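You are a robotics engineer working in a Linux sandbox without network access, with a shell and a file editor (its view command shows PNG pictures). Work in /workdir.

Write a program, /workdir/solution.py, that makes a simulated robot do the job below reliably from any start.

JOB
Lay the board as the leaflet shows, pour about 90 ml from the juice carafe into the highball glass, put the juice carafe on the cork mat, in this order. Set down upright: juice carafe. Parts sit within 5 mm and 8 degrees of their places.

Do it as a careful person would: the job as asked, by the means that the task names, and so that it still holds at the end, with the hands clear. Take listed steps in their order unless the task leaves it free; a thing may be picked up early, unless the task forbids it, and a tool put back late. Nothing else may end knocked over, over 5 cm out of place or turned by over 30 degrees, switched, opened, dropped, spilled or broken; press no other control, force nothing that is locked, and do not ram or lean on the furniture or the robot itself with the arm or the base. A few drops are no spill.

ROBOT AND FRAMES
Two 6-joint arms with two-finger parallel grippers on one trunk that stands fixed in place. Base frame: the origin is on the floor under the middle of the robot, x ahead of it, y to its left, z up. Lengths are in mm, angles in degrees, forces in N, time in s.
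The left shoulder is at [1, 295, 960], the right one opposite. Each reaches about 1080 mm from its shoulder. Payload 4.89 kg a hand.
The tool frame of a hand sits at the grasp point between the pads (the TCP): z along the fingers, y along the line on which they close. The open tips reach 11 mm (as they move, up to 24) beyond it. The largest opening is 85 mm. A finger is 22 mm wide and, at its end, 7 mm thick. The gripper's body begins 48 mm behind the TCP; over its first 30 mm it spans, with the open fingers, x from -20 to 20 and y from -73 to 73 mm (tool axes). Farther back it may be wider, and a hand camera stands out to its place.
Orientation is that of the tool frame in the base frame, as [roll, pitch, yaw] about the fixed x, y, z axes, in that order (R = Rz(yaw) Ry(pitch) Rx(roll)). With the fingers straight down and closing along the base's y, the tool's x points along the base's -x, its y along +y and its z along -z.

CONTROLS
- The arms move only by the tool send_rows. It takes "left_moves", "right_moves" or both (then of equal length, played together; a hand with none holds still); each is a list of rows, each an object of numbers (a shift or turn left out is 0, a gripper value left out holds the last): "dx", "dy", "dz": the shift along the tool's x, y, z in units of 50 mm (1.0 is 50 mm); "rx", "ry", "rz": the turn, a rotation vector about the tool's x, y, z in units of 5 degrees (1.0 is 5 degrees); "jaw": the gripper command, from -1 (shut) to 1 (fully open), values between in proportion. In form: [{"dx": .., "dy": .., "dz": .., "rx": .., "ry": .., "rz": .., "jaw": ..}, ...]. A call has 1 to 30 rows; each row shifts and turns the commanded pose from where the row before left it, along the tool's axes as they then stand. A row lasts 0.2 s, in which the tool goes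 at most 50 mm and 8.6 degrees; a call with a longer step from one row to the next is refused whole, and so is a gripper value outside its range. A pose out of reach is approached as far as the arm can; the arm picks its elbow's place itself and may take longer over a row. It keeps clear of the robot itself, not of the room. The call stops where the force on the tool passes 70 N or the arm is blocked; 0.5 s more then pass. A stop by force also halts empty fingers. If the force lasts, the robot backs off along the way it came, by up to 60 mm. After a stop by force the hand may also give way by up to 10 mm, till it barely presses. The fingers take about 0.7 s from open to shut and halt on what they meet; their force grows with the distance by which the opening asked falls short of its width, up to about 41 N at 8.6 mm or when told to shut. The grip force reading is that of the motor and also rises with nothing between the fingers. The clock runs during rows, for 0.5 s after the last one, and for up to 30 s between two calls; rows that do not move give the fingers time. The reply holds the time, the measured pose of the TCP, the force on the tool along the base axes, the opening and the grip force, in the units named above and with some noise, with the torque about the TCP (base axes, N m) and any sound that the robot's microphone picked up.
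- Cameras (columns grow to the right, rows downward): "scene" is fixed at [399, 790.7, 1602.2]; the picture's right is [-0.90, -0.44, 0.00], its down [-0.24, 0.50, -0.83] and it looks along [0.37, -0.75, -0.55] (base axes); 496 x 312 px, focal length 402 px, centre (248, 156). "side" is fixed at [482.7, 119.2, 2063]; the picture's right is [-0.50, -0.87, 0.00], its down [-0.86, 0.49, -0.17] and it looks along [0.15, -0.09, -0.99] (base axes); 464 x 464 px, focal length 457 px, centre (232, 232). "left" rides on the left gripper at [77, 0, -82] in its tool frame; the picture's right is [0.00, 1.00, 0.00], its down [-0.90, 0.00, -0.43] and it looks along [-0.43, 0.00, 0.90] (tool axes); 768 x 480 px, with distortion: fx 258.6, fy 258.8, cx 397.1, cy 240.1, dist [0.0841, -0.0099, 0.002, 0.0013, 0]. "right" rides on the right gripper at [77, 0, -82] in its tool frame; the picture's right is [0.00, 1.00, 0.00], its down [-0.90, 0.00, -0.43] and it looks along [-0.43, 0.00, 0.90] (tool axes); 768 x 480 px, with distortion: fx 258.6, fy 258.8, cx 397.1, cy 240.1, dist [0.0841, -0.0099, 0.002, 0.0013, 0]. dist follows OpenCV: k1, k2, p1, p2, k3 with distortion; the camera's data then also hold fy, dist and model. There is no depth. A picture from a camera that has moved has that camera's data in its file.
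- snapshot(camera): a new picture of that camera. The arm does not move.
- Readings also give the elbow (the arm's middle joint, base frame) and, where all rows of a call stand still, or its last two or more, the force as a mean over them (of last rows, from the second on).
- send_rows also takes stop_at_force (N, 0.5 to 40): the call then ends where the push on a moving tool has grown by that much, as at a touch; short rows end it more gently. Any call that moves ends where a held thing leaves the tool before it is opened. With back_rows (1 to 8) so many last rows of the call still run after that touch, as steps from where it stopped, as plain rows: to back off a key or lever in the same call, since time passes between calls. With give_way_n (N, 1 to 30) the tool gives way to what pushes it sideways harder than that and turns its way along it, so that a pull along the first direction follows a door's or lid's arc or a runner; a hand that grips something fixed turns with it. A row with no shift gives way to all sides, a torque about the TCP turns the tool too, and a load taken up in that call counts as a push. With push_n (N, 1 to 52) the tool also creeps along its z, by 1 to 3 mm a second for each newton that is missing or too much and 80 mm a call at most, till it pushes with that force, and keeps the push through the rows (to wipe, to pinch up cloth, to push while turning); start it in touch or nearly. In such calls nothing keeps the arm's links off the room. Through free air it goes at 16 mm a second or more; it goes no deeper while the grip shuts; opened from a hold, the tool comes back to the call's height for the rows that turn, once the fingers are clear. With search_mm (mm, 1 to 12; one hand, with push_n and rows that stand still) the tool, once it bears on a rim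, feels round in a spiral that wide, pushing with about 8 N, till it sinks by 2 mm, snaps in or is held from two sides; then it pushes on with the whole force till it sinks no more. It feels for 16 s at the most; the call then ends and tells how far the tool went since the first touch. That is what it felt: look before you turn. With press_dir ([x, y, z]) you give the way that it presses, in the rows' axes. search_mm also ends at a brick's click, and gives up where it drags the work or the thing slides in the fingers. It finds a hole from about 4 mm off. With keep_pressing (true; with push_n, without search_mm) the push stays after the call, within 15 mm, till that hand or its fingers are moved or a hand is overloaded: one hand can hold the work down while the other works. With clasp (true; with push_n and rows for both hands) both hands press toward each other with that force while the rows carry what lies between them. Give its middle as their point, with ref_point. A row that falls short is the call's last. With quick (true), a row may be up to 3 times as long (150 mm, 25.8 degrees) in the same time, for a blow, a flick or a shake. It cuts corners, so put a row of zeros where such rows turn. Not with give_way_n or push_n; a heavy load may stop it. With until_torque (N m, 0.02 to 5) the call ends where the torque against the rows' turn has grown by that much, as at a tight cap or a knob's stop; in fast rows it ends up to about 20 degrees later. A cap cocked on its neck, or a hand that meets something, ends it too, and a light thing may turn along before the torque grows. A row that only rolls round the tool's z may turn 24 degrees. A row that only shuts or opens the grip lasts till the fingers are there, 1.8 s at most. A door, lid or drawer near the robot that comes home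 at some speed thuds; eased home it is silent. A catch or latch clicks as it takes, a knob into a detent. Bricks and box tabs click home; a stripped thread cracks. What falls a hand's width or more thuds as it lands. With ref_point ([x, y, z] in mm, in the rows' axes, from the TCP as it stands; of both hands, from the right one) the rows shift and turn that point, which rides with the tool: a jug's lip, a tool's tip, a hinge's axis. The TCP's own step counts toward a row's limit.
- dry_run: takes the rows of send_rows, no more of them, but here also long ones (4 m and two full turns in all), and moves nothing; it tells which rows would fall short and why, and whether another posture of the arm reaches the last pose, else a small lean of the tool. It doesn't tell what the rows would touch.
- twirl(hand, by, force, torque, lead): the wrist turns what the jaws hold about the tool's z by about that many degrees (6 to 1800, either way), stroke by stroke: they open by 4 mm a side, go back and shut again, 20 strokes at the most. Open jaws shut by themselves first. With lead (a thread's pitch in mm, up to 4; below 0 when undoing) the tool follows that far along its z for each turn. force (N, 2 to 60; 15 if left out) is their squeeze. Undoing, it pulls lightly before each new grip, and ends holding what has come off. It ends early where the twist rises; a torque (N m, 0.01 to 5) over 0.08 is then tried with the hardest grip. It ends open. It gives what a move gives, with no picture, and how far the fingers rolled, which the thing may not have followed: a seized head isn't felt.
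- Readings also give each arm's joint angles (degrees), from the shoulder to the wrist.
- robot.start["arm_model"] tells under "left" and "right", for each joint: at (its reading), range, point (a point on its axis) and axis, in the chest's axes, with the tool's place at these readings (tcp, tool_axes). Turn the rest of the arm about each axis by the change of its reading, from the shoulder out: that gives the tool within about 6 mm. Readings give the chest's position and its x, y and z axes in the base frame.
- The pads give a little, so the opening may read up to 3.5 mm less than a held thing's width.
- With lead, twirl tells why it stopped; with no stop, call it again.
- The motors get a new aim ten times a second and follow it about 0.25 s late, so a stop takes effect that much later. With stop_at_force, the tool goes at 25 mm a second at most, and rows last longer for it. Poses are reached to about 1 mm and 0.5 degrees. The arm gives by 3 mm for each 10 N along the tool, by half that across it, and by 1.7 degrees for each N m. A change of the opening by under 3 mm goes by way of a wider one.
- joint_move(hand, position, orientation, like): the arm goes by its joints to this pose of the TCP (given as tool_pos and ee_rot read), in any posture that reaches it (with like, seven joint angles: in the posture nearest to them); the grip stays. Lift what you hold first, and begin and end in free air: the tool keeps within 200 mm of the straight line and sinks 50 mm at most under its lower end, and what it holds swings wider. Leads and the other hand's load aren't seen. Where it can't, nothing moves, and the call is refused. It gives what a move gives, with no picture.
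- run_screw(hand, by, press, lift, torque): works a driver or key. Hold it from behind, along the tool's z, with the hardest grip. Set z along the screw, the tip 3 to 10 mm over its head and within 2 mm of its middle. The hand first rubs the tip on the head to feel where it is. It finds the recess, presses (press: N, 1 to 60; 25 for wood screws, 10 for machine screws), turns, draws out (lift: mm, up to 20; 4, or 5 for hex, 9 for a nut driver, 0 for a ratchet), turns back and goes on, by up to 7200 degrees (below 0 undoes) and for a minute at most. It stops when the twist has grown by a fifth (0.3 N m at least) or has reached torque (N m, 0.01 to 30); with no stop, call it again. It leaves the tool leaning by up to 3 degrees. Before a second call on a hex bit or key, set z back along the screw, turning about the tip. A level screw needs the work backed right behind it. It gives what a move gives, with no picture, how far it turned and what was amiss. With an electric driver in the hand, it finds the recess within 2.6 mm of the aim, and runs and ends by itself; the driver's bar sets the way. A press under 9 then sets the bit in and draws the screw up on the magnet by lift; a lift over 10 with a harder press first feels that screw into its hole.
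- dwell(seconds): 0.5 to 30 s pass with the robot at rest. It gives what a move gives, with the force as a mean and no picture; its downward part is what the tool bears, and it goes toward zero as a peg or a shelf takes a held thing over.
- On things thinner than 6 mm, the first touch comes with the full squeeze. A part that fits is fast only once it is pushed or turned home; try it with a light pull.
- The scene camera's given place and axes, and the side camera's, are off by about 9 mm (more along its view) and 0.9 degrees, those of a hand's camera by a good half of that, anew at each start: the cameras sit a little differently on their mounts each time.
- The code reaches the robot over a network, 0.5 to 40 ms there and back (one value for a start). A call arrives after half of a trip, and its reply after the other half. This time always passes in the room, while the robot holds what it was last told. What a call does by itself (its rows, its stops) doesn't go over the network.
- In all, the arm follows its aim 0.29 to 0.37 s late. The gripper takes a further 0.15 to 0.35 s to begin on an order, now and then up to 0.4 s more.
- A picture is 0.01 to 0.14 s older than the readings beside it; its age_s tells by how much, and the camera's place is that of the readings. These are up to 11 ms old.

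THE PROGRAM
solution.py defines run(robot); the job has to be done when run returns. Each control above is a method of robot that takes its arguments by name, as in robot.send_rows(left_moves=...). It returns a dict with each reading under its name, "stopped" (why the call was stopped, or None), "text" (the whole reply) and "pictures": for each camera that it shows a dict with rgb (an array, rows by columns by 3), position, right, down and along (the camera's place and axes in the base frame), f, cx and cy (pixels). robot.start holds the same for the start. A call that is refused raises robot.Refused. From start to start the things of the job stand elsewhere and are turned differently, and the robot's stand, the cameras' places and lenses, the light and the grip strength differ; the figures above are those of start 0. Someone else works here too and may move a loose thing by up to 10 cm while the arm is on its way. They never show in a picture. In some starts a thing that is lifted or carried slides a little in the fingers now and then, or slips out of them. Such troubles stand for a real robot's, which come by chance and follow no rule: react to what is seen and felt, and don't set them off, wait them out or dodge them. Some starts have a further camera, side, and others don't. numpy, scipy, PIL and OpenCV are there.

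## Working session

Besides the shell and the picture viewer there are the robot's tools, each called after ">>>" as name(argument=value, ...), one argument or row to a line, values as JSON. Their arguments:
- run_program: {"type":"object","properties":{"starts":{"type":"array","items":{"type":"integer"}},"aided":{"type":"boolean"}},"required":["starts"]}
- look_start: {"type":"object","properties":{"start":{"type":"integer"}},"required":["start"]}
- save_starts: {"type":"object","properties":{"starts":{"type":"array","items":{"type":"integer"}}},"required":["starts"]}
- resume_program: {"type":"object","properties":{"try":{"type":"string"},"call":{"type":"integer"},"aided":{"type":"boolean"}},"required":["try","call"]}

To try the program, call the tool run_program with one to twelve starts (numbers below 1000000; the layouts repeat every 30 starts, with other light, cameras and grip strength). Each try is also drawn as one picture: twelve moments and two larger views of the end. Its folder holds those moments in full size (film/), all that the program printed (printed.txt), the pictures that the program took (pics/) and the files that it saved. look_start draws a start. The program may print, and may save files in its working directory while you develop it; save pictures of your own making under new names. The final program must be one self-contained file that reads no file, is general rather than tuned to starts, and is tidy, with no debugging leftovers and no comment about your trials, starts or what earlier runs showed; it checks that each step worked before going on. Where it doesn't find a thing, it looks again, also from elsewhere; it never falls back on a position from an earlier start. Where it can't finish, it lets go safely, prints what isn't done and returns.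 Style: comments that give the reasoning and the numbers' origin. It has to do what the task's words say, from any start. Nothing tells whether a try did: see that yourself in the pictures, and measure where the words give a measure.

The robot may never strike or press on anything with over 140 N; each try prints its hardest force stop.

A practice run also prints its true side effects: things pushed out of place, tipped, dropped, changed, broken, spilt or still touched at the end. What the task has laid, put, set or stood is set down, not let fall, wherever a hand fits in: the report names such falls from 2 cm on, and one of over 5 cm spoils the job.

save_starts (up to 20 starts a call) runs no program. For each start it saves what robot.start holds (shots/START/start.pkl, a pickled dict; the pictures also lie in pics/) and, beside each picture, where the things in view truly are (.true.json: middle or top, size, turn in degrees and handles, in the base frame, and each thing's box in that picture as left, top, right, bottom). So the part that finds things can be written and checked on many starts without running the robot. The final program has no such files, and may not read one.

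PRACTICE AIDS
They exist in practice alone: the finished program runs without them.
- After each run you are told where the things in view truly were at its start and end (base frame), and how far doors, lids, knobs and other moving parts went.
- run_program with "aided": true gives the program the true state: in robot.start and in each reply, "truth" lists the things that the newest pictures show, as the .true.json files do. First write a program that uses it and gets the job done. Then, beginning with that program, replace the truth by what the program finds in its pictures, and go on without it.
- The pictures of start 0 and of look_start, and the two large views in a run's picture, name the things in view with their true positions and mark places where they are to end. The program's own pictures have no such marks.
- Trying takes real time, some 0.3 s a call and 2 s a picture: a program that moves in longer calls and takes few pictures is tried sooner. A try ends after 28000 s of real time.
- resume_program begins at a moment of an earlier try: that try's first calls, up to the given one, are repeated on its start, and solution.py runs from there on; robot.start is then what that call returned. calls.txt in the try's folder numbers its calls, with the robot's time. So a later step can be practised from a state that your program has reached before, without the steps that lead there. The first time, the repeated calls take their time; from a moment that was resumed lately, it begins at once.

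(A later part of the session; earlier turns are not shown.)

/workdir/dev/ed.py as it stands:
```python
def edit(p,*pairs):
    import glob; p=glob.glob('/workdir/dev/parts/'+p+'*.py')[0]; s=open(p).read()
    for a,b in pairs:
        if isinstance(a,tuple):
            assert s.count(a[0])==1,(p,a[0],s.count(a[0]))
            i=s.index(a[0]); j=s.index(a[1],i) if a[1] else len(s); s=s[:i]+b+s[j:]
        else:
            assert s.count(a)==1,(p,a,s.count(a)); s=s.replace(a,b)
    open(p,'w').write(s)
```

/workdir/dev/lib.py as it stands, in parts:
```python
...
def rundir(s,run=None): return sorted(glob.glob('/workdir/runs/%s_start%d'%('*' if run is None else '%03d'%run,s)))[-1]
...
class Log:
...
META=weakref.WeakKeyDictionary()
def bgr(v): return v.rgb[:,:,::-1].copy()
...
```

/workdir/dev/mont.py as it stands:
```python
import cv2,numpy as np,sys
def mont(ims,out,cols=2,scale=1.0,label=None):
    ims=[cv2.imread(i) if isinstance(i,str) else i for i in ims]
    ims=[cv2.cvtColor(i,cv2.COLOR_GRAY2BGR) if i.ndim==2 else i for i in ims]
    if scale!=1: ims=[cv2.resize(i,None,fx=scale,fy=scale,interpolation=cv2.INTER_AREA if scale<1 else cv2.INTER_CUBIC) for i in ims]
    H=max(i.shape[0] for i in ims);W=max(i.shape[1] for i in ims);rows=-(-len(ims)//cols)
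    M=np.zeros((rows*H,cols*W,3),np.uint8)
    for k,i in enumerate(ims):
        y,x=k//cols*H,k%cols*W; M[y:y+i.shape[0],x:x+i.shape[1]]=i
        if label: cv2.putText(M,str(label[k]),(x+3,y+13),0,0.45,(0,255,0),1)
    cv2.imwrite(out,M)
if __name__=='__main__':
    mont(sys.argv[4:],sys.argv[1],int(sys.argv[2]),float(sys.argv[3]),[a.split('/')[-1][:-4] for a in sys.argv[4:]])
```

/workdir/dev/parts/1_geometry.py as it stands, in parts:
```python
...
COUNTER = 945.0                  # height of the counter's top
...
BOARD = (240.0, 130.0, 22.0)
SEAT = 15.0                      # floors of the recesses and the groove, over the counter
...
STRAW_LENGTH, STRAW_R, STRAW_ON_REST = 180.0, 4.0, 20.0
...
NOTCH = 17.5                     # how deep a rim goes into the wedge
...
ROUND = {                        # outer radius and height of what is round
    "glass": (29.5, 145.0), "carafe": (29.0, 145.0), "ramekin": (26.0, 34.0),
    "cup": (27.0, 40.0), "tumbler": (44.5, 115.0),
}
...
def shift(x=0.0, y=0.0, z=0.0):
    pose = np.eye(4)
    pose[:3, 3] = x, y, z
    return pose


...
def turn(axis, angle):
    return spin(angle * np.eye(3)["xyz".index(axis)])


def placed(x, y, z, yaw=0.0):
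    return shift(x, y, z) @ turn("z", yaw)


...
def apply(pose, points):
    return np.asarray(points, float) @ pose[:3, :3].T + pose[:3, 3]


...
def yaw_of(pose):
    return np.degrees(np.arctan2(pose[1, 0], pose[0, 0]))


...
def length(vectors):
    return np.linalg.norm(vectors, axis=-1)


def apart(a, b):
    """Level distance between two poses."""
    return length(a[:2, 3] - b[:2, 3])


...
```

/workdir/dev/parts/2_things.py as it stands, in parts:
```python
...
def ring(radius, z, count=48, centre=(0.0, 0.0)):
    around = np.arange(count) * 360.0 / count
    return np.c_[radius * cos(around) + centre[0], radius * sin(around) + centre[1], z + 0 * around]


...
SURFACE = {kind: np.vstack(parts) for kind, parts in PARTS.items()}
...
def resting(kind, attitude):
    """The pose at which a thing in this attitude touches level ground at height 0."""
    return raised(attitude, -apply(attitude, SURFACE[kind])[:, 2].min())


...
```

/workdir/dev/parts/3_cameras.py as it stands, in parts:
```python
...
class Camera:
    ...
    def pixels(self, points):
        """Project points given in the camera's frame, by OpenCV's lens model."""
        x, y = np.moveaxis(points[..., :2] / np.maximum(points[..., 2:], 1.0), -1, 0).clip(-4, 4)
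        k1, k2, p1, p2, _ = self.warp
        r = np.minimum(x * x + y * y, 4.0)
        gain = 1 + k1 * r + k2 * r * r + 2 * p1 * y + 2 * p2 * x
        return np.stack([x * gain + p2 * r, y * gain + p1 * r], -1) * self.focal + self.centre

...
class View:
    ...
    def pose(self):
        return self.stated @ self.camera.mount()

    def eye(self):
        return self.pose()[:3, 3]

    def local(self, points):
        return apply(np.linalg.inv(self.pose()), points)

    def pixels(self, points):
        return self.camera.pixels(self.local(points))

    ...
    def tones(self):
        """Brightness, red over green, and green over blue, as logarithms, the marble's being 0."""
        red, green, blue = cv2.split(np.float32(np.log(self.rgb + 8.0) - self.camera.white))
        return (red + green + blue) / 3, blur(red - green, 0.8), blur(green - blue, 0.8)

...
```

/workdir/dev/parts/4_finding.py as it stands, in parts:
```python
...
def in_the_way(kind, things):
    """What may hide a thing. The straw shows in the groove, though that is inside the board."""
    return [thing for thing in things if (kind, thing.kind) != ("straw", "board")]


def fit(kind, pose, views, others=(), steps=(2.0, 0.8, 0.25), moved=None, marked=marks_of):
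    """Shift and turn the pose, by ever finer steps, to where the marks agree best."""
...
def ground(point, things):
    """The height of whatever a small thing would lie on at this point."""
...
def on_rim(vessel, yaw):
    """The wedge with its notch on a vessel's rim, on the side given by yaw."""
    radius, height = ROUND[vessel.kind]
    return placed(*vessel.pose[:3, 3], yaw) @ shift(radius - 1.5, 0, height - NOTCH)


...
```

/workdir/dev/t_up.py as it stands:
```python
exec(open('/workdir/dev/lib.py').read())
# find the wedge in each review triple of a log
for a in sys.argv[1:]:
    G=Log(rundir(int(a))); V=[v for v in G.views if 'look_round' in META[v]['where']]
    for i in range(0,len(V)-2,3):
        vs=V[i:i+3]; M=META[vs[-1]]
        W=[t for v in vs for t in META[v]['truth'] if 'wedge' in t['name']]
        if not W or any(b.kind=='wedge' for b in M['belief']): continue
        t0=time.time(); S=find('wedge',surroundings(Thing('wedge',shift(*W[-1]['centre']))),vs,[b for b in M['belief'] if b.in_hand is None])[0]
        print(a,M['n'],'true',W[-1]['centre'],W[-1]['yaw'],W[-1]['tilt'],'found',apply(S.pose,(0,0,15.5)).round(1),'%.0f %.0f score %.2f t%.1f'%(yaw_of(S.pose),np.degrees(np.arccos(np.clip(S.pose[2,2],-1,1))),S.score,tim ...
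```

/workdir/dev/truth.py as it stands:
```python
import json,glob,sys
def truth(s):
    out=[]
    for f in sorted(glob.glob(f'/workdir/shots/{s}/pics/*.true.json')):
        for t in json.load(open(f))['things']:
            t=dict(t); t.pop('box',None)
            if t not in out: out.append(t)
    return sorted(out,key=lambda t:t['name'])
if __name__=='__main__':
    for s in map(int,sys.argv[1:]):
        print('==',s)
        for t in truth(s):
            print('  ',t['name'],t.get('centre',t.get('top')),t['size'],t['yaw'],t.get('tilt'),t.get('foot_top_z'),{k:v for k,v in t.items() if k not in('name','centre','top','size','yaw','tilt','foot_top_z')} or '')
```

>>> run_program(
  starts=[270,271,272,273,274,275,276,277,278,289,293,297],
  aided=true,
)

```text
start 270: the program ran to its end; ended at 622 s after 283 calls; force stops 0; side effects: none; picture: runs/022_start270/film.png
truly, at the start (base frame, mm): serving board middle [723.0, -27.0, 956.0], turned 149.0 degrees; highball glass middle [522.0, -51.0, 1017.0], turned 94.0 degrees; large ice cube middle [687.0, 156.0, 959.0], turned -164.0 degrees; large ice cube middle [1006.0, 347.0, 959.0], turned 108.0 degrees; large ice cube middle [643.0, 320.0, 959.0], turned 91.0 degrees; large ice cube middle [761.0, 176.0, 959.0], turned 111.0 degrees; notched orange wedge middle [848.0, 139.0, 983.0], turned -93.0 degrees; almond ramekin middle [540.0, -216.0, 962.0], turned -157.0 degrees; copper straw middle [908.0, -49.0, 965.0], turned -89.0 degrees; juice carafe middle [840.0, -203.0, 1018.0], turned 65.0 degrees; cork mat top [720.0, -260.0, 950.0], turned -90.0 degrees; rocks glass middle [510.0, 110.0, 1002.0], turned -79.0 degrees
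truly, at the end (base frame, mm): serving board middle [723.0, -27.0, 956.0], turned 149.0 degrees; highball glass middle [759.0, -65.0, 1032.0], turned 63.0 degrees; large ice cube middle [758.0, -68.0, 986.0], turned 166.0 degrees; large ice cube middle [759.0, -64.0, 1070.0], turned 89.0 degrees; large ice cube middle [760.0, -62.0, 1014.0], turned 60.0 degrees; large ice cube middle [758.0, -64.0, 1042.0], turned 73.0 degrees; notched orange wedge middle [799.0, -36.0, 973.0], turned -38.0 degrees; almond ramekin middle [540.0, -216.0, 962.0], turned -157.0 degrees; copper straw middle [908.0, -49.0, 965.0], turned -89.0 degrees; juice carafe middle [840.0, -203.0, 1018.0], turned 65.0 degrees; cork mat top [720.0, -260.0, 950.0], turned -90.0 degrees
[150] DROP wedge [ 786.  -56. 1163.]
[150] Once more: the left arm stopped on its way: the held thing left the tool.
[281] Giving up: the wedge was not found.
[282] Not done: the orange wedge onto the rim; the ramekin into its recess; the straw into the groove; 90 ml of juic
real 2154 cpu 297 sim 622 calls 283

start 271: the program ran to its end; ended at 1201 s after 535 calls; force stops 0; side effects: none; picture: runs/022_start271/film.png
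truly, at the start (base frame, mm): serving board middle [713.0, 92.0, 956.0], turned -102.0 degrees; highball glass middle [542.0, -187.0, 1017.0], turned 90.0 degrees; large ice cube middle [982.0, 288.0, 959.0], turned -131.0 degrees; large ice cube middle [561.0, 357.0, 959.0], turned -172.0 degrees; large ice cube middle [737.0, 260.0, 959.0], turned 86.0 degrees; large ice cube middle [571.0, 270.0, 959.0], turned 127.0 degrees; notched orange wedge middle [851.0, 170.0, 983.0], turned -102.0 degrees; almond ramekin middle [589.0, -398.0, 962.0], turned 164.0 degrees; copper straw middle [865.0, -32.0, 965.0], turned -85.0 degrees; juice carafe middle [741.0, -95.0, 1018.0], turned -41.0 degrees; cork mat top [720.0, -260.0, 950.0], turned -90.0 degrees; rocks glass middle [510.0, 110.0, 1002.0], turned -79.0 degrees
truly, at the end (base frame, mm): serving board middle [714.0, 92.0, 956.0], turned -102.0 degrees; highball glass middle [739.0, 137.0, 1032.0], turned 138.0 degrees; large ice cube middle [739.0, 143.0, 1070.0], turned -177.0 degrees; large ice cube middle [738.0, 143.0, 1014.0], turned 140.0 degrees; large ice cube middle [738.0, 132.0, 1043.0], turned 78.0 degrees; large ice cube middle [739.0, 130.0, 986.0], turned 92.0 degrees; notched orange wedge middle [745.0, 163.0, 1103.0], turned 78.0 degrees; almond ramekin middle [717.0, 28.0, 977.0], turned 111.0 degrees; copper straw middle [668.0, 100.0, 964.0], turned -101.0 degrees; juice carafe middle [719.0, -259.0, 1023.0], turned -15.0 degrees; cork mat top [720.0, -260.0, 950.0], turned -90.0 degrees
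[157] DROP wedge [ 683.  202. 1173.]
[157] Once more: the left arm stopped on its way: the held thing left the tool.
[183] Once more: the wedge did not show where it had been.
[196] Once more: the wedge did not show where it had been.
[205] Once more: the right arm stopped on its way: stopped in row 9 (right hand): the held thing left the tool; the 
[232] Once more: the wedge did not show where it had been.
[245] The wedge does not show well in the fingers.
[260] Once more: the wedge did not show where it had been.
[402] Once more: the ramekin ended 6 mm over its place.
[502] Poured 93 ml.
[522] Once more: the carafe did not show where it had been.
[534] All steps are done.
real 2726 cpu 287 sim 1201 calls 535

start 272: the simulator could not run this start; take another

start 273: the program ran to its end; ended at 787 s after 370 calls; force stops 0; side effects: none; picture: runs/022_start273/film.png
truly, at the start (base frame, mm): serving board middle [714.0, 6.0, 956.0], turned -179.0 degrees; highball glass middle [555.0, -392.0, 1017.0], turned 35.0 degrees; large ice cube middle [966.0, 212.0, 959.0], turned 144.0 degrees; large ice cube middle [748.0, 241.0, 959.0], turned 55.0 degrees; large ice cube middle [740.0, 164.0, 959.0], turned 100.0 degrees; large ice cube middle [655.0, 401.0, 959.0], turned 64.0 degrees; notched orange wedge middle [832.0, 139.0, 983.0], turned -104.0 degrees; almond ramekin middle [888.0, -228.0, 962.0], turned 123.0 degrees; copper straw middle [890.0, 10.0, 965.0], turned -81.0 degrees; juice carafe middle [607.0, -177.0, 1018.0], turned 150.0 degrees; cork mat top [720.0, -260.0, 950.0], turned -90.0 degrees; rocks glass middle [510.0, 110.0, 1002.0], turned -79.0 degrees
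truly, at the end (base frame, mm): serving board middle [714.0, 6.0, 956.0], turned -179.0 degrees; highball glass middle [765.0, -9.0, 1032.0], turned 36.0 degrees; large ice cube middle [763.0, -13.0, 1070.0], turned 106.0 degrees; large ice cube middle [764.0, -8.0, 1042.0], turned 31.0 degrees; large ice cube middle [766.0, -15.0, 986.0], turned 73.0 degrees; large ice cube middle [763.0, -3.0, 1014.0], turned 29.0 degrees; notched orange wedge middle [792.0, -10.0, 1103.0], turned 0.0 degrees; almond ramekin middle [653.0, -11.0, 977.0], turned 93.0 degrees; copper straw middle [713.0, 52.0, 964.0], turned 1.0 degrees; juice carafe middle [718.0, -260.0, 1023.0], turned 75.0 degrees; cork mat top [720.0, -260.0, 950.0], turned -90.0 degrees
[71] Once more: the cube did not show where it had been.
[146] Once more: the cube did not show where it had been.
[176] DROP wedge [ 770.  104. 1098.]
[176] Once more: the left arm stopped on its way: the held thing left the tool.
[257] Once more: the straw did not show where it had been.
[334] Poured 89 ml.
[346] Once more: the mat did not show where it had been.
[369] All steps are done.
real 2318 cpu 222 sim 787 calls 370

start 274: the simulator could not run this start; take another

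start 275: the simulator could not run this start; take another

start 276: the program ran to its end; ended at 779 s after 350 calls; force stops 0; side effects: none; picture: runs/022_start276/film.png
truly, at the start (base frame, mm): serving board middle [735.0, -77.0, 956.0], turned -79.0 degrees; highball glass middle [477.0, -128.0, 1017.0], turned -147.0 degrees; large ice cube middle [559.0, 273.0, 959.0], turned -145.0 degrees; large ice cube middle [674.0, 145.0, 959.0], turned -3.0 degrees; large ice cube middle [593.0, 210.0, 959.0], turned 128.0 degrees; large ice cube middle [984.0, 274.0, 959.0], turned -133.0 degrees; notched orange wedge middle [894.0, 179.0, 951.0], turned 93.0 degrees; almond ramekin middle [571.0, -259.0, 962.0], turned -180.0 degrees; copper straw middle [861.0, -93.0, 965.0], turned -93.0 degrees; juice carafe middle [582.0, -105.0, 1018.0], turned -63.0 degrees; cork mat top [720.0, -310.0, 950.0], turned -90.0 degrees; rocks glass middle [510.0, 60.0, 1002.0], turned -79.0 degrees
truly, at the end (base frame, mm): serving board middle [735.0, -77.0, 956.0], turned -79.0 degrees; highball glass middle [741.0, -24.0, 1032.0], turned 163.0 degrees; large ice cube middle [744.0, -22.0, 986.0], turned -139.0 degrees; large ice cube middle [740.0, -24.0, 1042.0], turned -21.0 degrees; large ice cube middle [740.0, -21.0, 1014.0], turned 132.0 degrees; large ice cube middle [739.0, -30.0, 1070.0], turned 176.0 degrees; notched orange wedge middle [735.0, 4.0, 1103.0], turned -80.0 degrees; almond ramekin middle [762.0, -136.0, 977.0], turned 146.0 degrees; copper straw middle [690.0, -85.0, 964.0], turned -79.0 degrees; juice carafe middle [719.0, -310.0, 1023.0], turned -116.0 degrees; cork mat top [720.0, -310.0, 950.0], turned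 -90.0 degrees
[171] DROP wedge [ 816.  154. 1042.]
[171] Once more: the left arm stopped on its way: the held thing left the tool.
[218] Once more: the glass did not show where it had been.
[328] Poured 85 ml.
[349] All steps are done.
real 2241 cpu 203 sim 779 calls 350

start 277: the simulator could not run this start; take another

start 278: the program ran to its end; ended at 607 s after 281 calls; force stops 0; side effects: none; picture: runs/022_start278/film.png
truly, at the start (base frame, mm): serving board middle [686.0, -32.0, 956.0], turned 179.0 degrees; highball glass middle [457.0, -182.0, 1017.0], turned 109.0 degrees; large ice cube middle [653.0, 259.0, 959.0], turned 75.0 degrees; large ice cube middle [681.0, 140.0, 959.0], turned 115.0 degrees; large ice cube middle [915.0, 106.0, 959.0], turned 37.0 degrees; large ice cube middle [887.0, 245.0, 959.0], turned -136.0 degrees; notched orange wedge middle [789.0, 123.0, 983.0], turned -59.0 degrees; almond ramekin middle [703.0, -148.0, 962.0], turned 173.0 degrees; copper straw middle [853.0, -18.0, 965.0], turned -99.0 degrees; juice carafe middle [833.0, -198.0, 1018.0], turned 164.0 degrees; cork mat top [720.0, -260.0, 950.0], turned -90.0 degrees; rocks glass middle [510.0, 110.0, 1002.0], turned -79.0 degrees
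truly, at the end (base frame, mm): serving board middle [686.0, -32.0, 956.0], turned 179.0 degrees; highball glass middle [736.0, -49.0, 1032.0], turned 67.0 degrees; large ice cube middle [738.0, -49.0, 1014.0], turned 30.0 degrees; large ice cube middle [738.0, -46.0, 986.0], turned 105.0 degrees; large ice cube middle [736.0, -47.0, 1042.0], turned 14.0 degrees; large ice cube middle [736.0, -48.0, 1070.0], turned -166.0 degrees; notched orange wedge middle [791.0, -15.0, 982.0], turned 165.0 degrees; almond ramekin middle [703.0, -148.0, 962.0], turned 173.0 degrees; copper straw middle [853.0, -18.0, 965.0], turned -99.0 degrees; juice carafe middle [833.0, -198.0, 1018.0], turned 164.0 degrees; cork mat top [720.0, -260.0, 950.0], turned -90.0 degrees
[148] DROP wedge [ 762.  -48. 1173.]
[148] Once more: the left arm stopped on its way: the held thing left the tool.
[279] Giving up: the wedge was not found.
[280] Not done: the orange wedge onto the rim; the ramekin into its recess; the straw into the groove; 90 ml of juic
real 2130 cpu 301 sim 607 calls 281

start 289: the program ran to its end; ended at 716 s after 294 calls; force stops 0; side effects: none; picture: runs/022_start289/film.png
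truly, at the start (base frame, mm): serving board middle [732.0, 58.0, 956.0], turned -93.0 degrees; highball glass middle [615.0, -257.0, 1017.0], turned -79.0 degrees; large ice cube middle [721.0, 262.0, 959.0], turned -94.0 degrees; large ice cube middle [861.0, 310.0, 963.0], turned 179.0 degrees; large ice cube middle [704.0, 385.0, 959.0], turned 107.0 degrees; large ice cube middle [650.0, 233.0, 959.0], turned 47.0 degrees; notched orange wedge middle [893.0, 172.0, 951.0], turned 48.0 degrees; almond ramekin middle [530.0, -111.0, 962.0], turned -63.0 degrees; copper straw middle [880.0, 35.0, 965.0], turned -92.0 degrees; juice carafe middle [822.0, -121.0, 1018.0], turned -151.0 degrees; cork mat top [720.0, -260.0, 950.0], turned -90.0 degrees; rocks glass middle [510.0, 110.0, 1002.0], turned -79.0 degrees
truly, at the end (base frame, mm): serving board middle [732.0, 58.0, 956.0], turned -93.0 degrees; highball glass middle [750.0, 106.0, 1032.0], turned -22.0 degrees; large ice cube middle [754.0, 105.0, 1014.0], turned -81.0 degrees; large ice cube middle [752.0, 106.0, 1070.0], turned 176.0 degrees; large ice cube middle [753.0, 100.0, 1042.0], turned 102.0 degrees; large ice cube middle [744.0, 103.0, 986.0], turned 26.0 degrees; notched orange wedge middle [802.0, 195.0, 960.0], turned 39.0 degrees; almond ramekin middle [530.0, -111.0, 962.0], turned -63.0 degrees; copper straw middle [880.0, 35.0, 965.0], turned -92.0 degrees; juice carafe middle [822.0, -121.0, 1018.0], turned -151.0 degrees; cork mat top [720.0, -260.0, 950.0], turned -90.0 degrees
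[149] DROP wedge [ 771.  208. 1145.]
[149] Once more: the left arm stopped on its way: the held thing left the tool.
[170] Once more: no grip takes the wedge to its place.
[180] Once more: no grip takes the wedge to its place.
[190] Once more: no grip takes the wedge to its place.
[201] Once more: no grip takes the wedge to its place.
[211] Once more: no grip takes the wedge to its place.
[221] Once more: no grip takes the wedge to its place.
[231] Once more: no grip takes the wedge to its place.
[241] Once more: no grip takes the wedge to its place.
[251] Once more: no grip takes the wedge to its place.
[261] Once more: no grip takes the wedge to its place.
[271] Once more: no grip takes the wedge to its place.
[281] Once more: no grip takes the wedge to its place.
[291] Once more: no grip takes the wedge to its place.
[293] Not done: the orange wedge onto the rim; the ramekin into its recess; the straw into the groove; 90 ml of juic
real 2146 cpu 284 sim 716 calls 294

start 293: the program ran to its end; ended at 718 s after 319 calls; force stops 0; side effects: none; picture: runs/022_start293/film.png
truly, at the start (base frame, mm): serving board middle [730.0, 4.0, 956.0], turned 66.0 degrees; highball glass middle [511.0, -278.0, 1017.0], turned -169.0 degrees; large ice cube middle [908.0, 360.0, 959.0], turned 32.0 degrees; large ice cube middle [666.0, 197.0, 959.0], turned -159.0 degrees; large ice cube middle [884.0, 232.0, 959.0], turned 140.0 degrees; large ice cube middle [594.0, 223.0, 959.0], turned 34.0 degrees; notched orange wedge middle [719.0, 219.0, 951.0], turned 78.0 degrees; almond ramekin middle [511.0, -188.0, 962.0], turned 161.0 degrees; copper straw middle [905.0, -59.0, 965.0], turned -88.0 degrees; juice carafe middle [892.0, -264.0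, 1018.0], turned 90.0 degrees; cork mat top [720.0, -260.0, 950.0], turned -90.0 degrees; rocks glass middle [510.0, 110.0, 1002.0], turned -79.0 degrees
truly, at the end (base frame, mm): serving board middle [730.0, 4.0, 956.0], turned 66.0 degrees; highball glass middle [695.0, -35.0, 1032.0], turned 152.0 degrees; large ice cube middle [695.0, -37.0, 1070.0], turned 6.0 degrees; large ice cube middle [693.0, -37.0, 1014.0], turned -174.0 degrees; large ice cube middle [697.0, -36.0, 1042.0], turned 97.0 degrees; large ice cube middle [691.0, -34.0, 986.0], turned -9.0 degrees; notched orange wedge middle [683.0, -61.0, 1103.0], turned -114.0 degrees; almond ramekin middle [742.0, 67.0, 977.0], turned 108.0 degrees; copper straw middle [774.0, -14.0, 964.0], turned 66.0 degrees; juice carafe middle [720.0, -260.0, 1023.0], turned 13.0 degrees; cork mat top [720.0, -260.0, 950.0], turned -90.0 degrees
[152] DROP wedge [ 722.  210. 1025.]
[152] Once more: the left arm stopped on its way: the held thing left the tool.
[297] Poured 89 ml.
[318] All steps are done.
real 2223 cpu 213 sim 718 calls 319

start 297: the program ran to its end; ended at 822 s after 372 calls; force stops 0; side effects: none; picture: runs/022_start297/film.png
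truly, at the start (base frame, mm): serving board middle [715.0, -200.0, 956.0], turned 93.0 degrees; highball glass middle [467.0, -370.0, 1017.0], turned 79.0 degrees; large ice cube middle [786.0, 247.0, 963.0], turned -163.0 degrees; large ice cube middle [657.0, 0.0, 959.0], turned 61.0 degrees; large ice cube middle [792.0, -22.0, 959.0], turned 75.0 degrees; large ice cube middle [906.0, 219.0, 959.0], turned 160.0 degrees; notched orange wedge middle [862.0, 49.0, 951.0], turned 61.0 degrees; almond ramekin middle [579.0, -322.0, 962.0], turned -96.0 degrees; copper straw middle [860.0, -232.0, 965.0], turned -117.0 degrees; juice carafe middle [747.0, -512.0, 1018.0], turned 17.0 degrees; cork mat top [720.0, -410.0, 950.0], turned -90.0 degrees; rocks glass middle [510.0, -40.0, 1002.0], turned -79.0 degrees
truly, at the end (base frame, mm): serving board middle [715.0, -200.0, 956.0], turned 93.0 degrees; highball glass middle [699.0, -252.0, 1032.0], turned 86.0 degrees; large ice cube middle [705.0, -250.0, 1042.0], turned -144.0 degrees; large ice cube middle [698.0, -253.0, 986.0], turned 45.0 degrees; large ice cube middle [702.0, -253.0, 1014.0], turned 91.0 degrees; large ice cube middle [695.0, -251.0, 1070.0], turned 135.0 degrees; notched orange wedge middle [700.0, -280.0, 1103.0], turned 92.0 degrees; almond ramekin middle [695.0, -139.0, 977.0], turned -108.0 degrees; copper straw middle [762.0, -198.0, 964.0], turned -87.0 degrees; juice carafe middle [720.0, -411.0, 1023.0], turned 43.0 degrees; cork mat top [720.0, -410.0, 950.0], turned -90.0 degrees
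[67] Once more: the glass did not show where it had been.
[143] Once more: the cube did not show where it had been.
[173] DROP wedge [ 580.   41. 1146.]
[173] Once more: the left arm stopped on its way: the held thing left the tool.
[314] Poured 81 ml.
[350] Poured 97 ml.
[371] All steps are done.
real 2405 cpu 233 sim 822 calls 372
```

```bash
cd /workdir; ls runs | grep ^022; ls runs/022_start272 2>&1 | head; python3 dev/t_up.py 270 278 289 271 | awk '{k=$1 $4 $5; if (c[k]++<2) print}'; python3 dev/t_gauge.py '022_start297'; python3 dev/trace.py 297 292 350 | grep -E "tip|>>|pour/rest" | cut -c1-120
```

```text
022_start270
022_start271
022_start272
022_start273
022_start274
022_start275
022_start276
022_start277
022_start278
022_start289
022_start293
022_start297
pics
printed.txt
solution.py
270 162 true [799.0, -36.0, 973.0] -38.0 69 found [669.  -15.6 972.6] -129 69 score 0.26 t5.0
278 160 true [791.0, -15.0, 982.0] 165.0 169 found [793.6 -19.  960.5] -20 0 score 0.31 t6.3
289 161 true [802.0, 195.0, 960.0] 39.0 166 found [800.9 192.6 960.5] -137 170 score 0.45 t7.8
289 170 true [802.0, 195.0, 960.0] 39.0 166 found [800.1 192.9 960.5] -140 170 score 0.51 t9.8
271 169 true [698.0, 207.0, 973.0] -103.0 69 found [706.8 205.3 960.5] 79 170 score 0.37 t5.5
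271 183 true [698.0, 207.0, 973.0] -103.0 69 found [696.4 214.2 960.5] 40 0 score 0.34 t5.7
271 218 true [701.0, 205.0, 973.0] -106.0 69 found [706.9 202.9 960.5] 77 170 score 0.45 t8.4
271 232 true [701.0, 205.0, 973.0] -106.0 69 found [710.3 202.2 960.5] -106 170 score 0.39 t5.9
271 260 true [476.0, 257.0, 951.0] 119.0 69 found [476.1 257.4 950.6] 119 69 score 0.73 t8.8

293 advance/pour/tip/move R8 t660 [ 609.3 -184.1 1134.3] l30 y-37 w57.1 g28 F[-0.9 -0.7 -3.7]
294 advance/pour/tip R18 t664 [ 649.9 -215.3 1138.2] l22 y-37 w57.1 g27 F[-0.5 -0.1 -3.6]
297 advance/pour/tip/move R1 t670 [ 650.1 -215.5 1138.2] l22 y-37 w57.1 g27 F[ 0.3 -0.5 -3.8]
298 advance/pour/tip R30 t676 [ 654.5 -218.5 1143.3] l36 y-37 w57.1 g28 F[ 1.5 0.3 -3.8]
299 advance/pour/tip R18 t682 [ 656.8 -221.3 1146.7] l43 y-37 w57.1 g28 F[-0.5 -0.9 -2.4]
300 advance/pour/rest R15 t686 [ 657.1 -221.4 1146.9] l43 y-37 w57.1 g28 F[ 0.9 -0.1 -2.9]
301 advance/pour/tip/move R1 t686 [ 657.1 -221.3 1147.2] l44 y-37 w57.1 g27 F[-0.3 0.2 -1.2]
302 advance/pour/tip R25 t692 [ 608.3 -184.4 1135. ] l30 y-37 w57.1 g28 F[-0.3 0.4 -2.6]
   >> Poured 81 ml.
330 advance/pour/tip/move R8 t737 [ 621.1 -170.2 1135.3] l30 y-47 w57.1 g27 F[ 0.2 -1.3 -3.4]
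331 advance/pour/tip R22 t742 [ 661.6 -210.7 1142.7] l36 y-47 w57.1 g28 F[ 0. -0.6 -3. ]
334 advance/pour/tip/move R1 t745 [ 661.4 -210.4 1143.2] l36 y-47 w57.1 g28 F[-0.3 0.2 -3. ]
335 advance/pour/tip R21 t750 [ 664.1 -215.3 1148.2] l45 y-47 w57.1 g28 F[ 0.7 -0.2 -3.4]
336 advance/pour/rest R15 t755 [ 664. -215.2 1148.3] l45 y-47 w57.1 g27 F[-0.5 -0.9 -3.6]
337 advance/pour/tip/move R1 t756 [ 663. -214.6 1148.8] l45 y-47 w57.1 g28 F[ 0.8 -0.1 -2. ]
338 advance/pour/tip R25 t762 [ 620.5 -169.7 1135.4] l30 y-47 w57.1 g27 F[-0.3 0.2 -2.4]
   >> Poured 97 ml.
```

```bash
cd /workdir && cat runs/022_start27[2457]/printed.txt | cut -c1-100; ls runs/022_start272/pics | wc -l; cat > /tmp/v.py <<'E'
exec(open('/workdir/dev/lib.py').read())
ims=[]
for s,ns in ((289,(155,158,161)),(270,(156,159,162)),(278,(154,157,160)),(271,(163,166,169))):
    G=Log(rundir(s))
    for n in ns:
        v=G.by[n]; W=[t for m in ns for t in META[G.by[m]]['truth'] if 'wedge' in t['name']][0]
        c=np.array(W['centre']); px=v.pixels(c); k=260/170*length(v.eye()-c)/258*(v.local(c)[2]/length(v.eye()-c))
        ims.append(cv2.warpAffine(np.uint8(np.clip(bgr(v)/np.exp(v.camera.white[::-1])*190,0,255)),np.array([[k,0,130-k*px[0]],[0,k,130-k*px[1]]]),(260,260),flags=cv2.INTER_CUBIC))
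cv2.imwrite('/workdir/v/show.png',np.vstack([np.hstack(ims[:6]),np.hstack(ims[6:])]))
E
python3 /tmp/v.py
```

```text
[77] Once more: the glass did not show where it had been.
[170] DROP wedge [ 646.   15. 1087.]
[170] Once more: the left arm stopped on its way: the held thing left the tool.
[121] Once more: the glass did not show where it had been.
[163] DROP wedge [ 788.  135. 1037.]
[163] Once more: the left arm stopped on its way: the held thing left the tool.
[237] Once more: the ramekin did not show where it had been.
[148] DROP wedge [ 834.  136. 1173.]
[148] Once more: the left arm stopped on its way: the held thing left the tool.
[169] Once more: no grip takes the wedge to its place.
[179] Once more: no grip takes the wedge to its place.
[189] Once more: no grip takes the wedge to its place.
[199] Once more: no grip takes the wedge to its place.
[209] Once more: no grip takes the wedge to its place.
[219] Once more: no grip takes the wedge to its place.
[229] Once more: no grip takes the wedge to its place.
[86] Once more: the glass did not show where it had been.
[178] DROP wedge [ 791. -111. 1173.]
[178] Once more: the left arm stopped on its way: the held thing left the tool.
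[200] Once more: no grip takes the wedge to its place.
[210] Once more: no grip takes the wedge to its place.
[221] Once more: no grip takes the wedge to its place.
140
```

View /workdir/v/show.png

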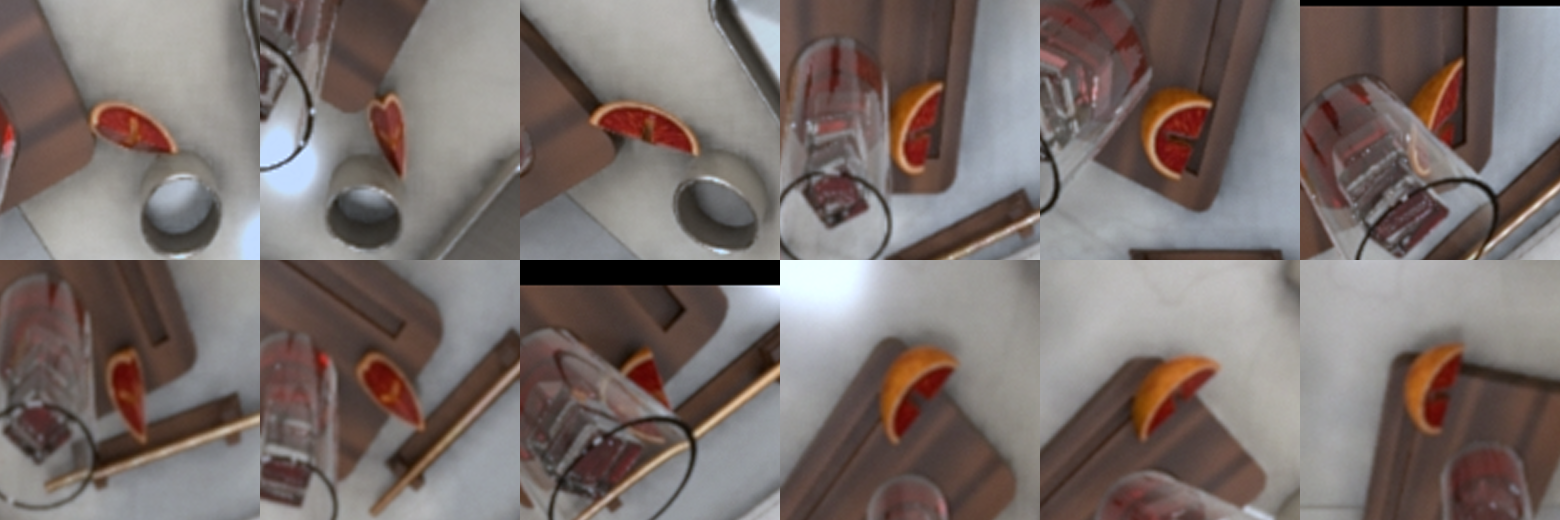

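```bash
cd /workdir && ls dev | tr '\n' ' '; tail -25 runs/020_start143/solution.py | cut -c1-160; cat dev/fake.py; sed -n '/^# -* the arm/,$p' dev/parts/1_geometry.py | grep -n "def \|^[A-Z_]* = " ; sed -n '/^def tip_reach/,/^def carried/p' dev/parts/1_geometry.py; head -3 runs/022_start289/calls.txt | cut -c1-150;  sed -n '150,152p' runs/022_start289/calls.txt | cut -c1-150
```

```text
base0.py build.sh crop.py drop.py e1.py ed.py fake.py inhand.py layouts.pkl layouts.py leaf.py lib.py logtail.py m6.pkl mont.py parts parts_ctx5 parts_ctx6 parts_v1 parts_v2 pics.py prune.py show.py showlog.py t_block.py t_car.py t_carfit.py t_close.py t_conf.py t_cube.py t_cubefalse.py t_edge.py t_find.py t_gauge.py t_hand.py t_level.py t_moves.py t_plan.py t_prof.py t_roll.py t_sees.py t_side.py t_survey.py t_swing.py t_tips.py t_track.py t_up.py t_wedge.py t_why.py trace.py truth.py vis0.py         def __init__(s, robot):
            s.robot, s.read = robot, robot.start; s.aim = {h: s.pose(h) for h in HANDS}
    arms = A(robot); h = min(HANDS, key=lambda h: arms.aim[h][2, 3]); prev = [None]
    def truth():
        return [t for t in robot.snapshot(camera=h)['truth'] if 'wedge' in t['name']][0]
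    def pose(t, near):
        P = [placed(*t['centre'], t['yaw'] + f) @ turn('x', -69) @ shift(z=-15.5) for f in (0, 180)]
        P = min(P, key=lambda p: apart(p, near)); P[2, 3] = COUNTER; return P
    near = arms.aim[h] @ shift(z=70)
    hold = HOLDS['lying wedge']
    for askew, short in ((0, 4.5), (0, 7), (0, 11), (20, 5), (20, 8), (-30, 5), (-30, 8), (30, 11), (40, 7)):
        t = truth(); W = pose(t, near); near = W
        w = 29 * cos(askew) + np.hypot(29 * cos(askew), 31 * sin(askew))
        tools = [W @ turn('x', 69) @ turn('z', askew) @ placed(np.sign(askew) * (29.5 - w / 2), max(3, 14.5 * sin(abs(askew))), 2.0, y) @ pinch(hold._replace(wi
        tool = min(tools, key=lambda T: steps_between(T, arms.aim[h], QUICK))
        arms.jaws(h, 68); arms.move(h, [backed(tool, 30)], STEADY); arms.feel(h, tool, 5, 3)
        arms.jaws(h, w - short); arms.rest(h, 1); o = 'ask%d sh%.1f w%.1f: %.1f g%.0f' % (askew, short, w, arms.opening(h), arms.read[h + '_gripper_force'])
        c0 = apply(np.linalg.inv(tool), t['centre'])
        try:
            arms.move(h, [raised(tool, 25)], (7, 3))
            for P in ([], [shift(0, 60, 25) @ tool, shift(0, -20, 25) @ tool, raised(tool, 25)]):
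                arms.move(h, P, STEADY); arms.rest(h, 10); u = truth()
                o += ' | %s t%d y%d w%.1f' % ((apply(np.linalg.inv(arms.pose(h)), u['centre']) - c0).round(), u['tilt'], wrapped(u['yaw'] - t['yaw'], 180), arms
        except Failed as e: o += ' FAIL'; near = arms.pose(h); print(o); continue
        print(o); arms.feel(h, tool); arms.jaws(h, 68); arms.move(h, [backed(tool, 50)], STEADY)
# kinematic stand-in for dry testing of the planner
class FakeRobot:
    class Refused(Exception): pass
    def __init__(s,n):
        s.start=start(n); s.r={k:v for k,v in s.start.items()}; s.P={}; s.rows=0; s.calls=0
        for h in HANDS:
            T=shift(*s.r[h+'_tool_pos']); T[:3,:3]=Rotation.from_euler('xyz',s.r[h+'_ee_rot'],degrees=True).as_matrix(); s.P[h]=T
    def send_rows(s,**kw):
        s.calls+=1
        for h in HANDS:
            rows=kw.get(h+'_moves',[]); assert len(rows)<=30
            for r in rows:
                d=50*np.array([r.get(k,0) for k in('dx','dy','dz')]); w=5*np.array([r.get(k,0) for k in('rx','ry','rz')])
                assert length(d)<=50 and length(w)<=8.6,(d,w)
                s.P[h]=s.P[h]@shift(*d)@spin(w); s.rows+=1
                if 'jaw' in r: s.r[h+'_width']=(r['jaw']+1)*42.5
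            s.r[h+'_tool_pos']=s.P[h][:3,3]; s.r[h+'_ee_rot']=Rotation.from_matrix(s.P[h][:3,:3]).as_euler('xyz',True)
        s.r['time']=s.rows*.2+s.calls*.5
        return dict(s.r)
    def snapshot(s,camera):
        s.seen=getattr(s,'seen',[])+[(camera,s.P[camera])]; return {'pictures':s.start['pictures']}
def tip_reach(opening):
    """How far the fingertips stand beyond the TCP: they swing on links 57 mm long."""
    return np.sqrt(57.15 ** 2 - (opening / 2 - 5.5) ** 2) - 32.55


@lru_cache(maxsize=None)
def hand_balls(opening):
    """Balls (x, y, z, radius) in the tool frame: bare points on the fingers, coarser behind."""
    tip, pad = tip_reach(opening), opening / 2
    finger = [(x, pad + y, tip - z, 0) for x, y, z in
              product((-PAD_HALF, -4, 4, PAD_HALF), (0, 7.5), (0,))]
    finger += [(x, pad + y, tip - z, 0) for x, y, z in
               product((-PAD_HALF, PAD_HALF), (0, 7.5), (9, 18, 27, 36))]
    finger += [(x, pad + 14, tip - z, 0) for x, z in product((-7, 0, 7), (5, 15, 25, 35))]
    for x in (-8, 8):
        finger.append((x, pad + 12, tip - 48, 11))
        finger += [(x, pad + 21 + k * (40 - 0.85 * pad - 5), tip - 52 - k * (tip + 24), 13)
                   for k in (0, 0.33, 0.67, 1)]
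    finger += [(0, 20, -68, 20), (0, 35, -90, 22)]
    body = [(0, 0, -68, 20), (82, 0, -96, 23), (55, 0, -112, 12), (-36, 0, -98, 25)]
    body += [(0, 0, -z, 43) for z in (120, 150, 180, 210, 240, 265)]
    return np.vstack([finger, np.array(finger) * [1, -1, 1, 1], body])


def carried(poses, balls):
1 3.2 s send_rows
2 6.6 s send_rows
3 7.4 s send_rows
150 310.1 s send_rows
151 311.6 s send_rows
152 312.8 s send_rows
```

```bash
cd /workdir && cat > /tmp/e.py <<'E'
import sys; sys.path.insert(0,'/workdir/dev')
from ed import edit
edit('4',('''    "wedge": [("peel", ring(5, 20, 6), 1.0)],''','''    "wedge": [("peel", ring(5, 20, 6), 1.0), ("juice", ring(5, 20, 6), 0.7)],'''),
(('''    x, y, _ = spot = guess[:3, 3]''','''def best_first'''),'''    x, y, _ = spot = guess[:3, 3]
    levels = {ground(spot + aside, things) for aside in ring(20, 0, 8)}     # near an edge, either one
    if kind == "cube":
        return [placed(x, y, z, yaw) for z in levels for yaw in (0, 30, 60)]
    if kind == "wedge":
        return ([placed(x, y, z, yaw) @ resting(kind, turn("x", -roll) @ shift(z=-20)) for z in levels
                 for roll in (0, WEDGE_LYING, WEDGE_UPTURNED) for yaw in range(0, 360 if roll else 180, 30)]
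                + [on_rim(thing, np.angle((spot - thing.pose[:3, 3]) @ (1, 1j, 0), True))
                   for thing in things if thing.kind in ("cup", "glass") and apart(guess, thing.pose) < 50])
    z = ground(spot, things)
    if kind == "straw":
        return [placed(x, y, height, yaw_of(guess)) for height in (z + STRAW_R, COUNTER + STRAW_ON_REST)]
    if kind in ("glass", "ramekin", "carafe"):
        return [placed(x, y, height, yaw_of(guess)) for height in {z, min(z, COUNTER + SEAT)}]
    return [guess, guess @ turn("z", 180)] if kind == "board" else [guess]


'''),
('''    # On the counter, on the board or the rest, and for the wedge up on the glass.
''','''    # On the counter, on the board or the rest, and for the wedge also up on the glass.
'''),
('''               "wedge": (0, SEAT + ROUND["glass"][1] - NOTCH)}.get(kind, (0,))''','''               "wedge": (0, BOARD[2], SEAT + ROUND["glass"][1] - NOTCH)}.get(kind, (0,))'''),
('''    if kind in ("cup", "rest"):     # the board's recesses and edges look much like these
        sightings = [s for s in sightings if ground(s.pose[:3, 3], others) == COUNTER]
''','''    if kind in ("cup", "rest", "cube"):     # the edges of the board and the pan look much like these
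        sightings = [s for s in sightings if abs(ground(s.pose[:3, 3], others) - s.pose[2, 3]) < 1]
'''))
E
python3 /tmp/e.py;  python3 dev/t_up.py 270 278 271 | awk '{k=$1 $4 $5; if (c[k]++<2) print}'
```

```text
270 162 true [799.0, -36.0, 973.0] -38.0 69 found [793.  -26.8 982.5] -42 170 score 0.29 t8.0
278 160 true [791.0, -15.0, 982.0] 165.0 169 found [786.6 -14.6 982.5] 166 170 score 0.41 t8.5
271 169 true [698.0, 207.0, 973.0] -103.0 69 found [697.1 205.9 972.6] 77 69 score 0.44 t12.5
271 183 true [698.0, 207.0, 973.0] -103.0 69 found [697.7 205.6 972.6] 79 69 score 0.43 t11.8
271 218 true [701.0, 205.0, 973.0] -106.0 69 found [701.2 204.4 972.6] 77 69 score 0.47 t12.2
271 232 true [701.0, 205.0, 973.0] -106.0 69 found [700.4 203.9 972.6] 75 69 score 0.48 t12.4
271 260 true [476.0, 257.0, 951.0] 119.0 69 found [476.1 257.6 950.6] 119 69 score 0.73 t14.6
```

```bash
cd /workdir && cat > /tmp/e.py <<'E'
import sys; sys.path.insert(0,'/workdir/dev')
from ed import edit
edit('3',(('''        # Peel and pulp are warmer''','''        # Ice shows only'''),'''        # Peel and pulp are far warmer than the marble; the pith only a little, as is the wood.
        warmth = np.clip((tones[..., 1] + tones[..., 2] - 0.2) / 0.36, 0, 1)
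        maps["fruit"] = np.uint8(255 * warmth * (maps["wood"] == 0))
'''))
E
python3 /tmp/e.py;  python3 dev/t_wedge.py '022_start27[018]' '022_start289' '021_start2[4-6][679]' 021_start251 021_start244
```

```text
270 [69>69 1.3 -3 s0.27 f0.14] p0.69 t13
271 [69>69 1.3 1 s0.43 f0.12] [69>69 1.4 2 s0.44 f0.16] [69>69 1.6 1 s0.44 f0.16] [69>69 0.8 4 s0.47 f0.05] [69>69 1.2 2 s0.47 f0.21] p0.77 p0.40 p0.32 t13
278 [169>170 4.0 1 s0.45 f0.24] p0.73 t13
289 [166>170 3.8 7 s0.38 f0.10] [166>170 2.4 2 s0.47 f0.16] [166>170 1.5 4 s0.50 f0.15] [166>170 1.0 5 s0.53 f0.25] [166>170 1.0 5 s0.54 f0.24] p0.65 t11
246 [69>69 0.6 1 s0.57 f0.17] [69>69 0.8 1 s0.56 f0.17] [69>69 0.8 1 s0.66 f0.09] [0>0 1.1 -1 s0.77 f0.23] p0.78 p0.70 a0.15 t9
256 [0>0 1.1 1 s0.71 f0.08] [0>0 0.4 1 s0.70 f0.15] p0.77 a0.62 t9
259 [69>69 1.1 -0 s0.58 f0.21] [169>170 6.7 4 s0.44 f0.16] [169>170 5.5 -1 s0.34 f0.23] [169>170 6.2 -1 s0.46 f0.22] [169>170 5.4 -1 s0.41 f0.15] p0.53 p0.18 p0.27 t11
266 [0>0 0.7 0 s0.57 f0.11] [0>0 0.3 -1 s0.71 f0.14] p0.81 a0.64 t9
267 [69>69 1.1 0 s0.49 f0.13] [69>69 1.3 1 s0.56 f0.18] [0>0 0.5 -0 s0.65 f0.25] p0.22 p0.73 a0.68 t8
251 [0>0 0.8 0 s0.70 f0.07] [0>0 1.0 -0 s0.73 f0.22] p0.82 a0.59 t10
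244 [69>69 0.5 1 s0.61 f0.00] [0>0 0.8 0 s0.72 f0.15] p0.70 a0.63 t7
```

```bash
cd /workdir && cat > /tmp/e.py <<'E'
import sys; sys.path.insert(0,'/workdir/dev')
from ed import edit
edit('3',(('''        # Peel and pulp are far warmer''','''        # Ice shows only'''),'''        # Peel and pulp are far warmer than marble or wood; pith, and pulp in glare, only a little.
        maps["fruit"] = np.uint8(255 * np.clip((tones[..., 1] + tones[..., 2] - 0.24) / 0.38, 0, 1))
'''))
edit('4',(('''def in_the_way(kind, things):''','''def fit('''),'''def in_the_way(things, points):
    """What may hide these points of a thing: not the board, if the thing is on it or in it."""
    return [thing for thing in things if thing.kind != "board" or points[..., 2].min() < COUNTER + SEAT - 1]


'''),
('''    others = in_the_way(kind, others)
''','''    others = in_the_way(others, apply(pose, SURFACE[kind]))
'''),
('''views, in_the_way(kind, others),''','''views, in_the_way(others, plane),'''))
E
python3 /tmp/e.py;  python3 dev/t_wedge.py '022_start27[018]' '022_start289' '021_start259' 021_start251
```

```text
270 [69>69 3.5 -3 s0.41 f0.23] p0.67 t8
271 [69>69 1.6 2 s0.53 f0.16] [69>69 1.1 2 s0.56 f0.16] [69>69 0.9 2 s0.56 f0.16] [69>69 0.5 1 s0.59 f0.05] [69>69 0.7 3 s0.56 f0.20] p0.76 p0.39 p0.33 t13
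278 [169>170 4.5 1 s0.41 f0.30] p0.71 t9
289 [166>170 2.6 4 s0.45 f0.12] [166>170 2.8 1 s0.51 f0.18] [166>170 1.3 4 s0.52 f0.26] [166>170 1.1 5 s0.51 f0.19] [166>170 1.8 5 s0.53 f0.25] p0.71 t10
259 [69>69 1.0 -1 s0.63 f0.25] [169>170 4.2 2 s0.46 f0.17] [169>170 0.8 -1 s0.48 f0.21] [169>170 5.2 -2 s0.49 f0.20] [169>170 1.0 1 s0.48 f0.16] p0.39 p0.22 p0.25 t8
251 [0>0 0.9 0 s0.72 f0.09] [0>0 0.9 -1 s0.72 f0.22] p0.82 a0.53 t9
```

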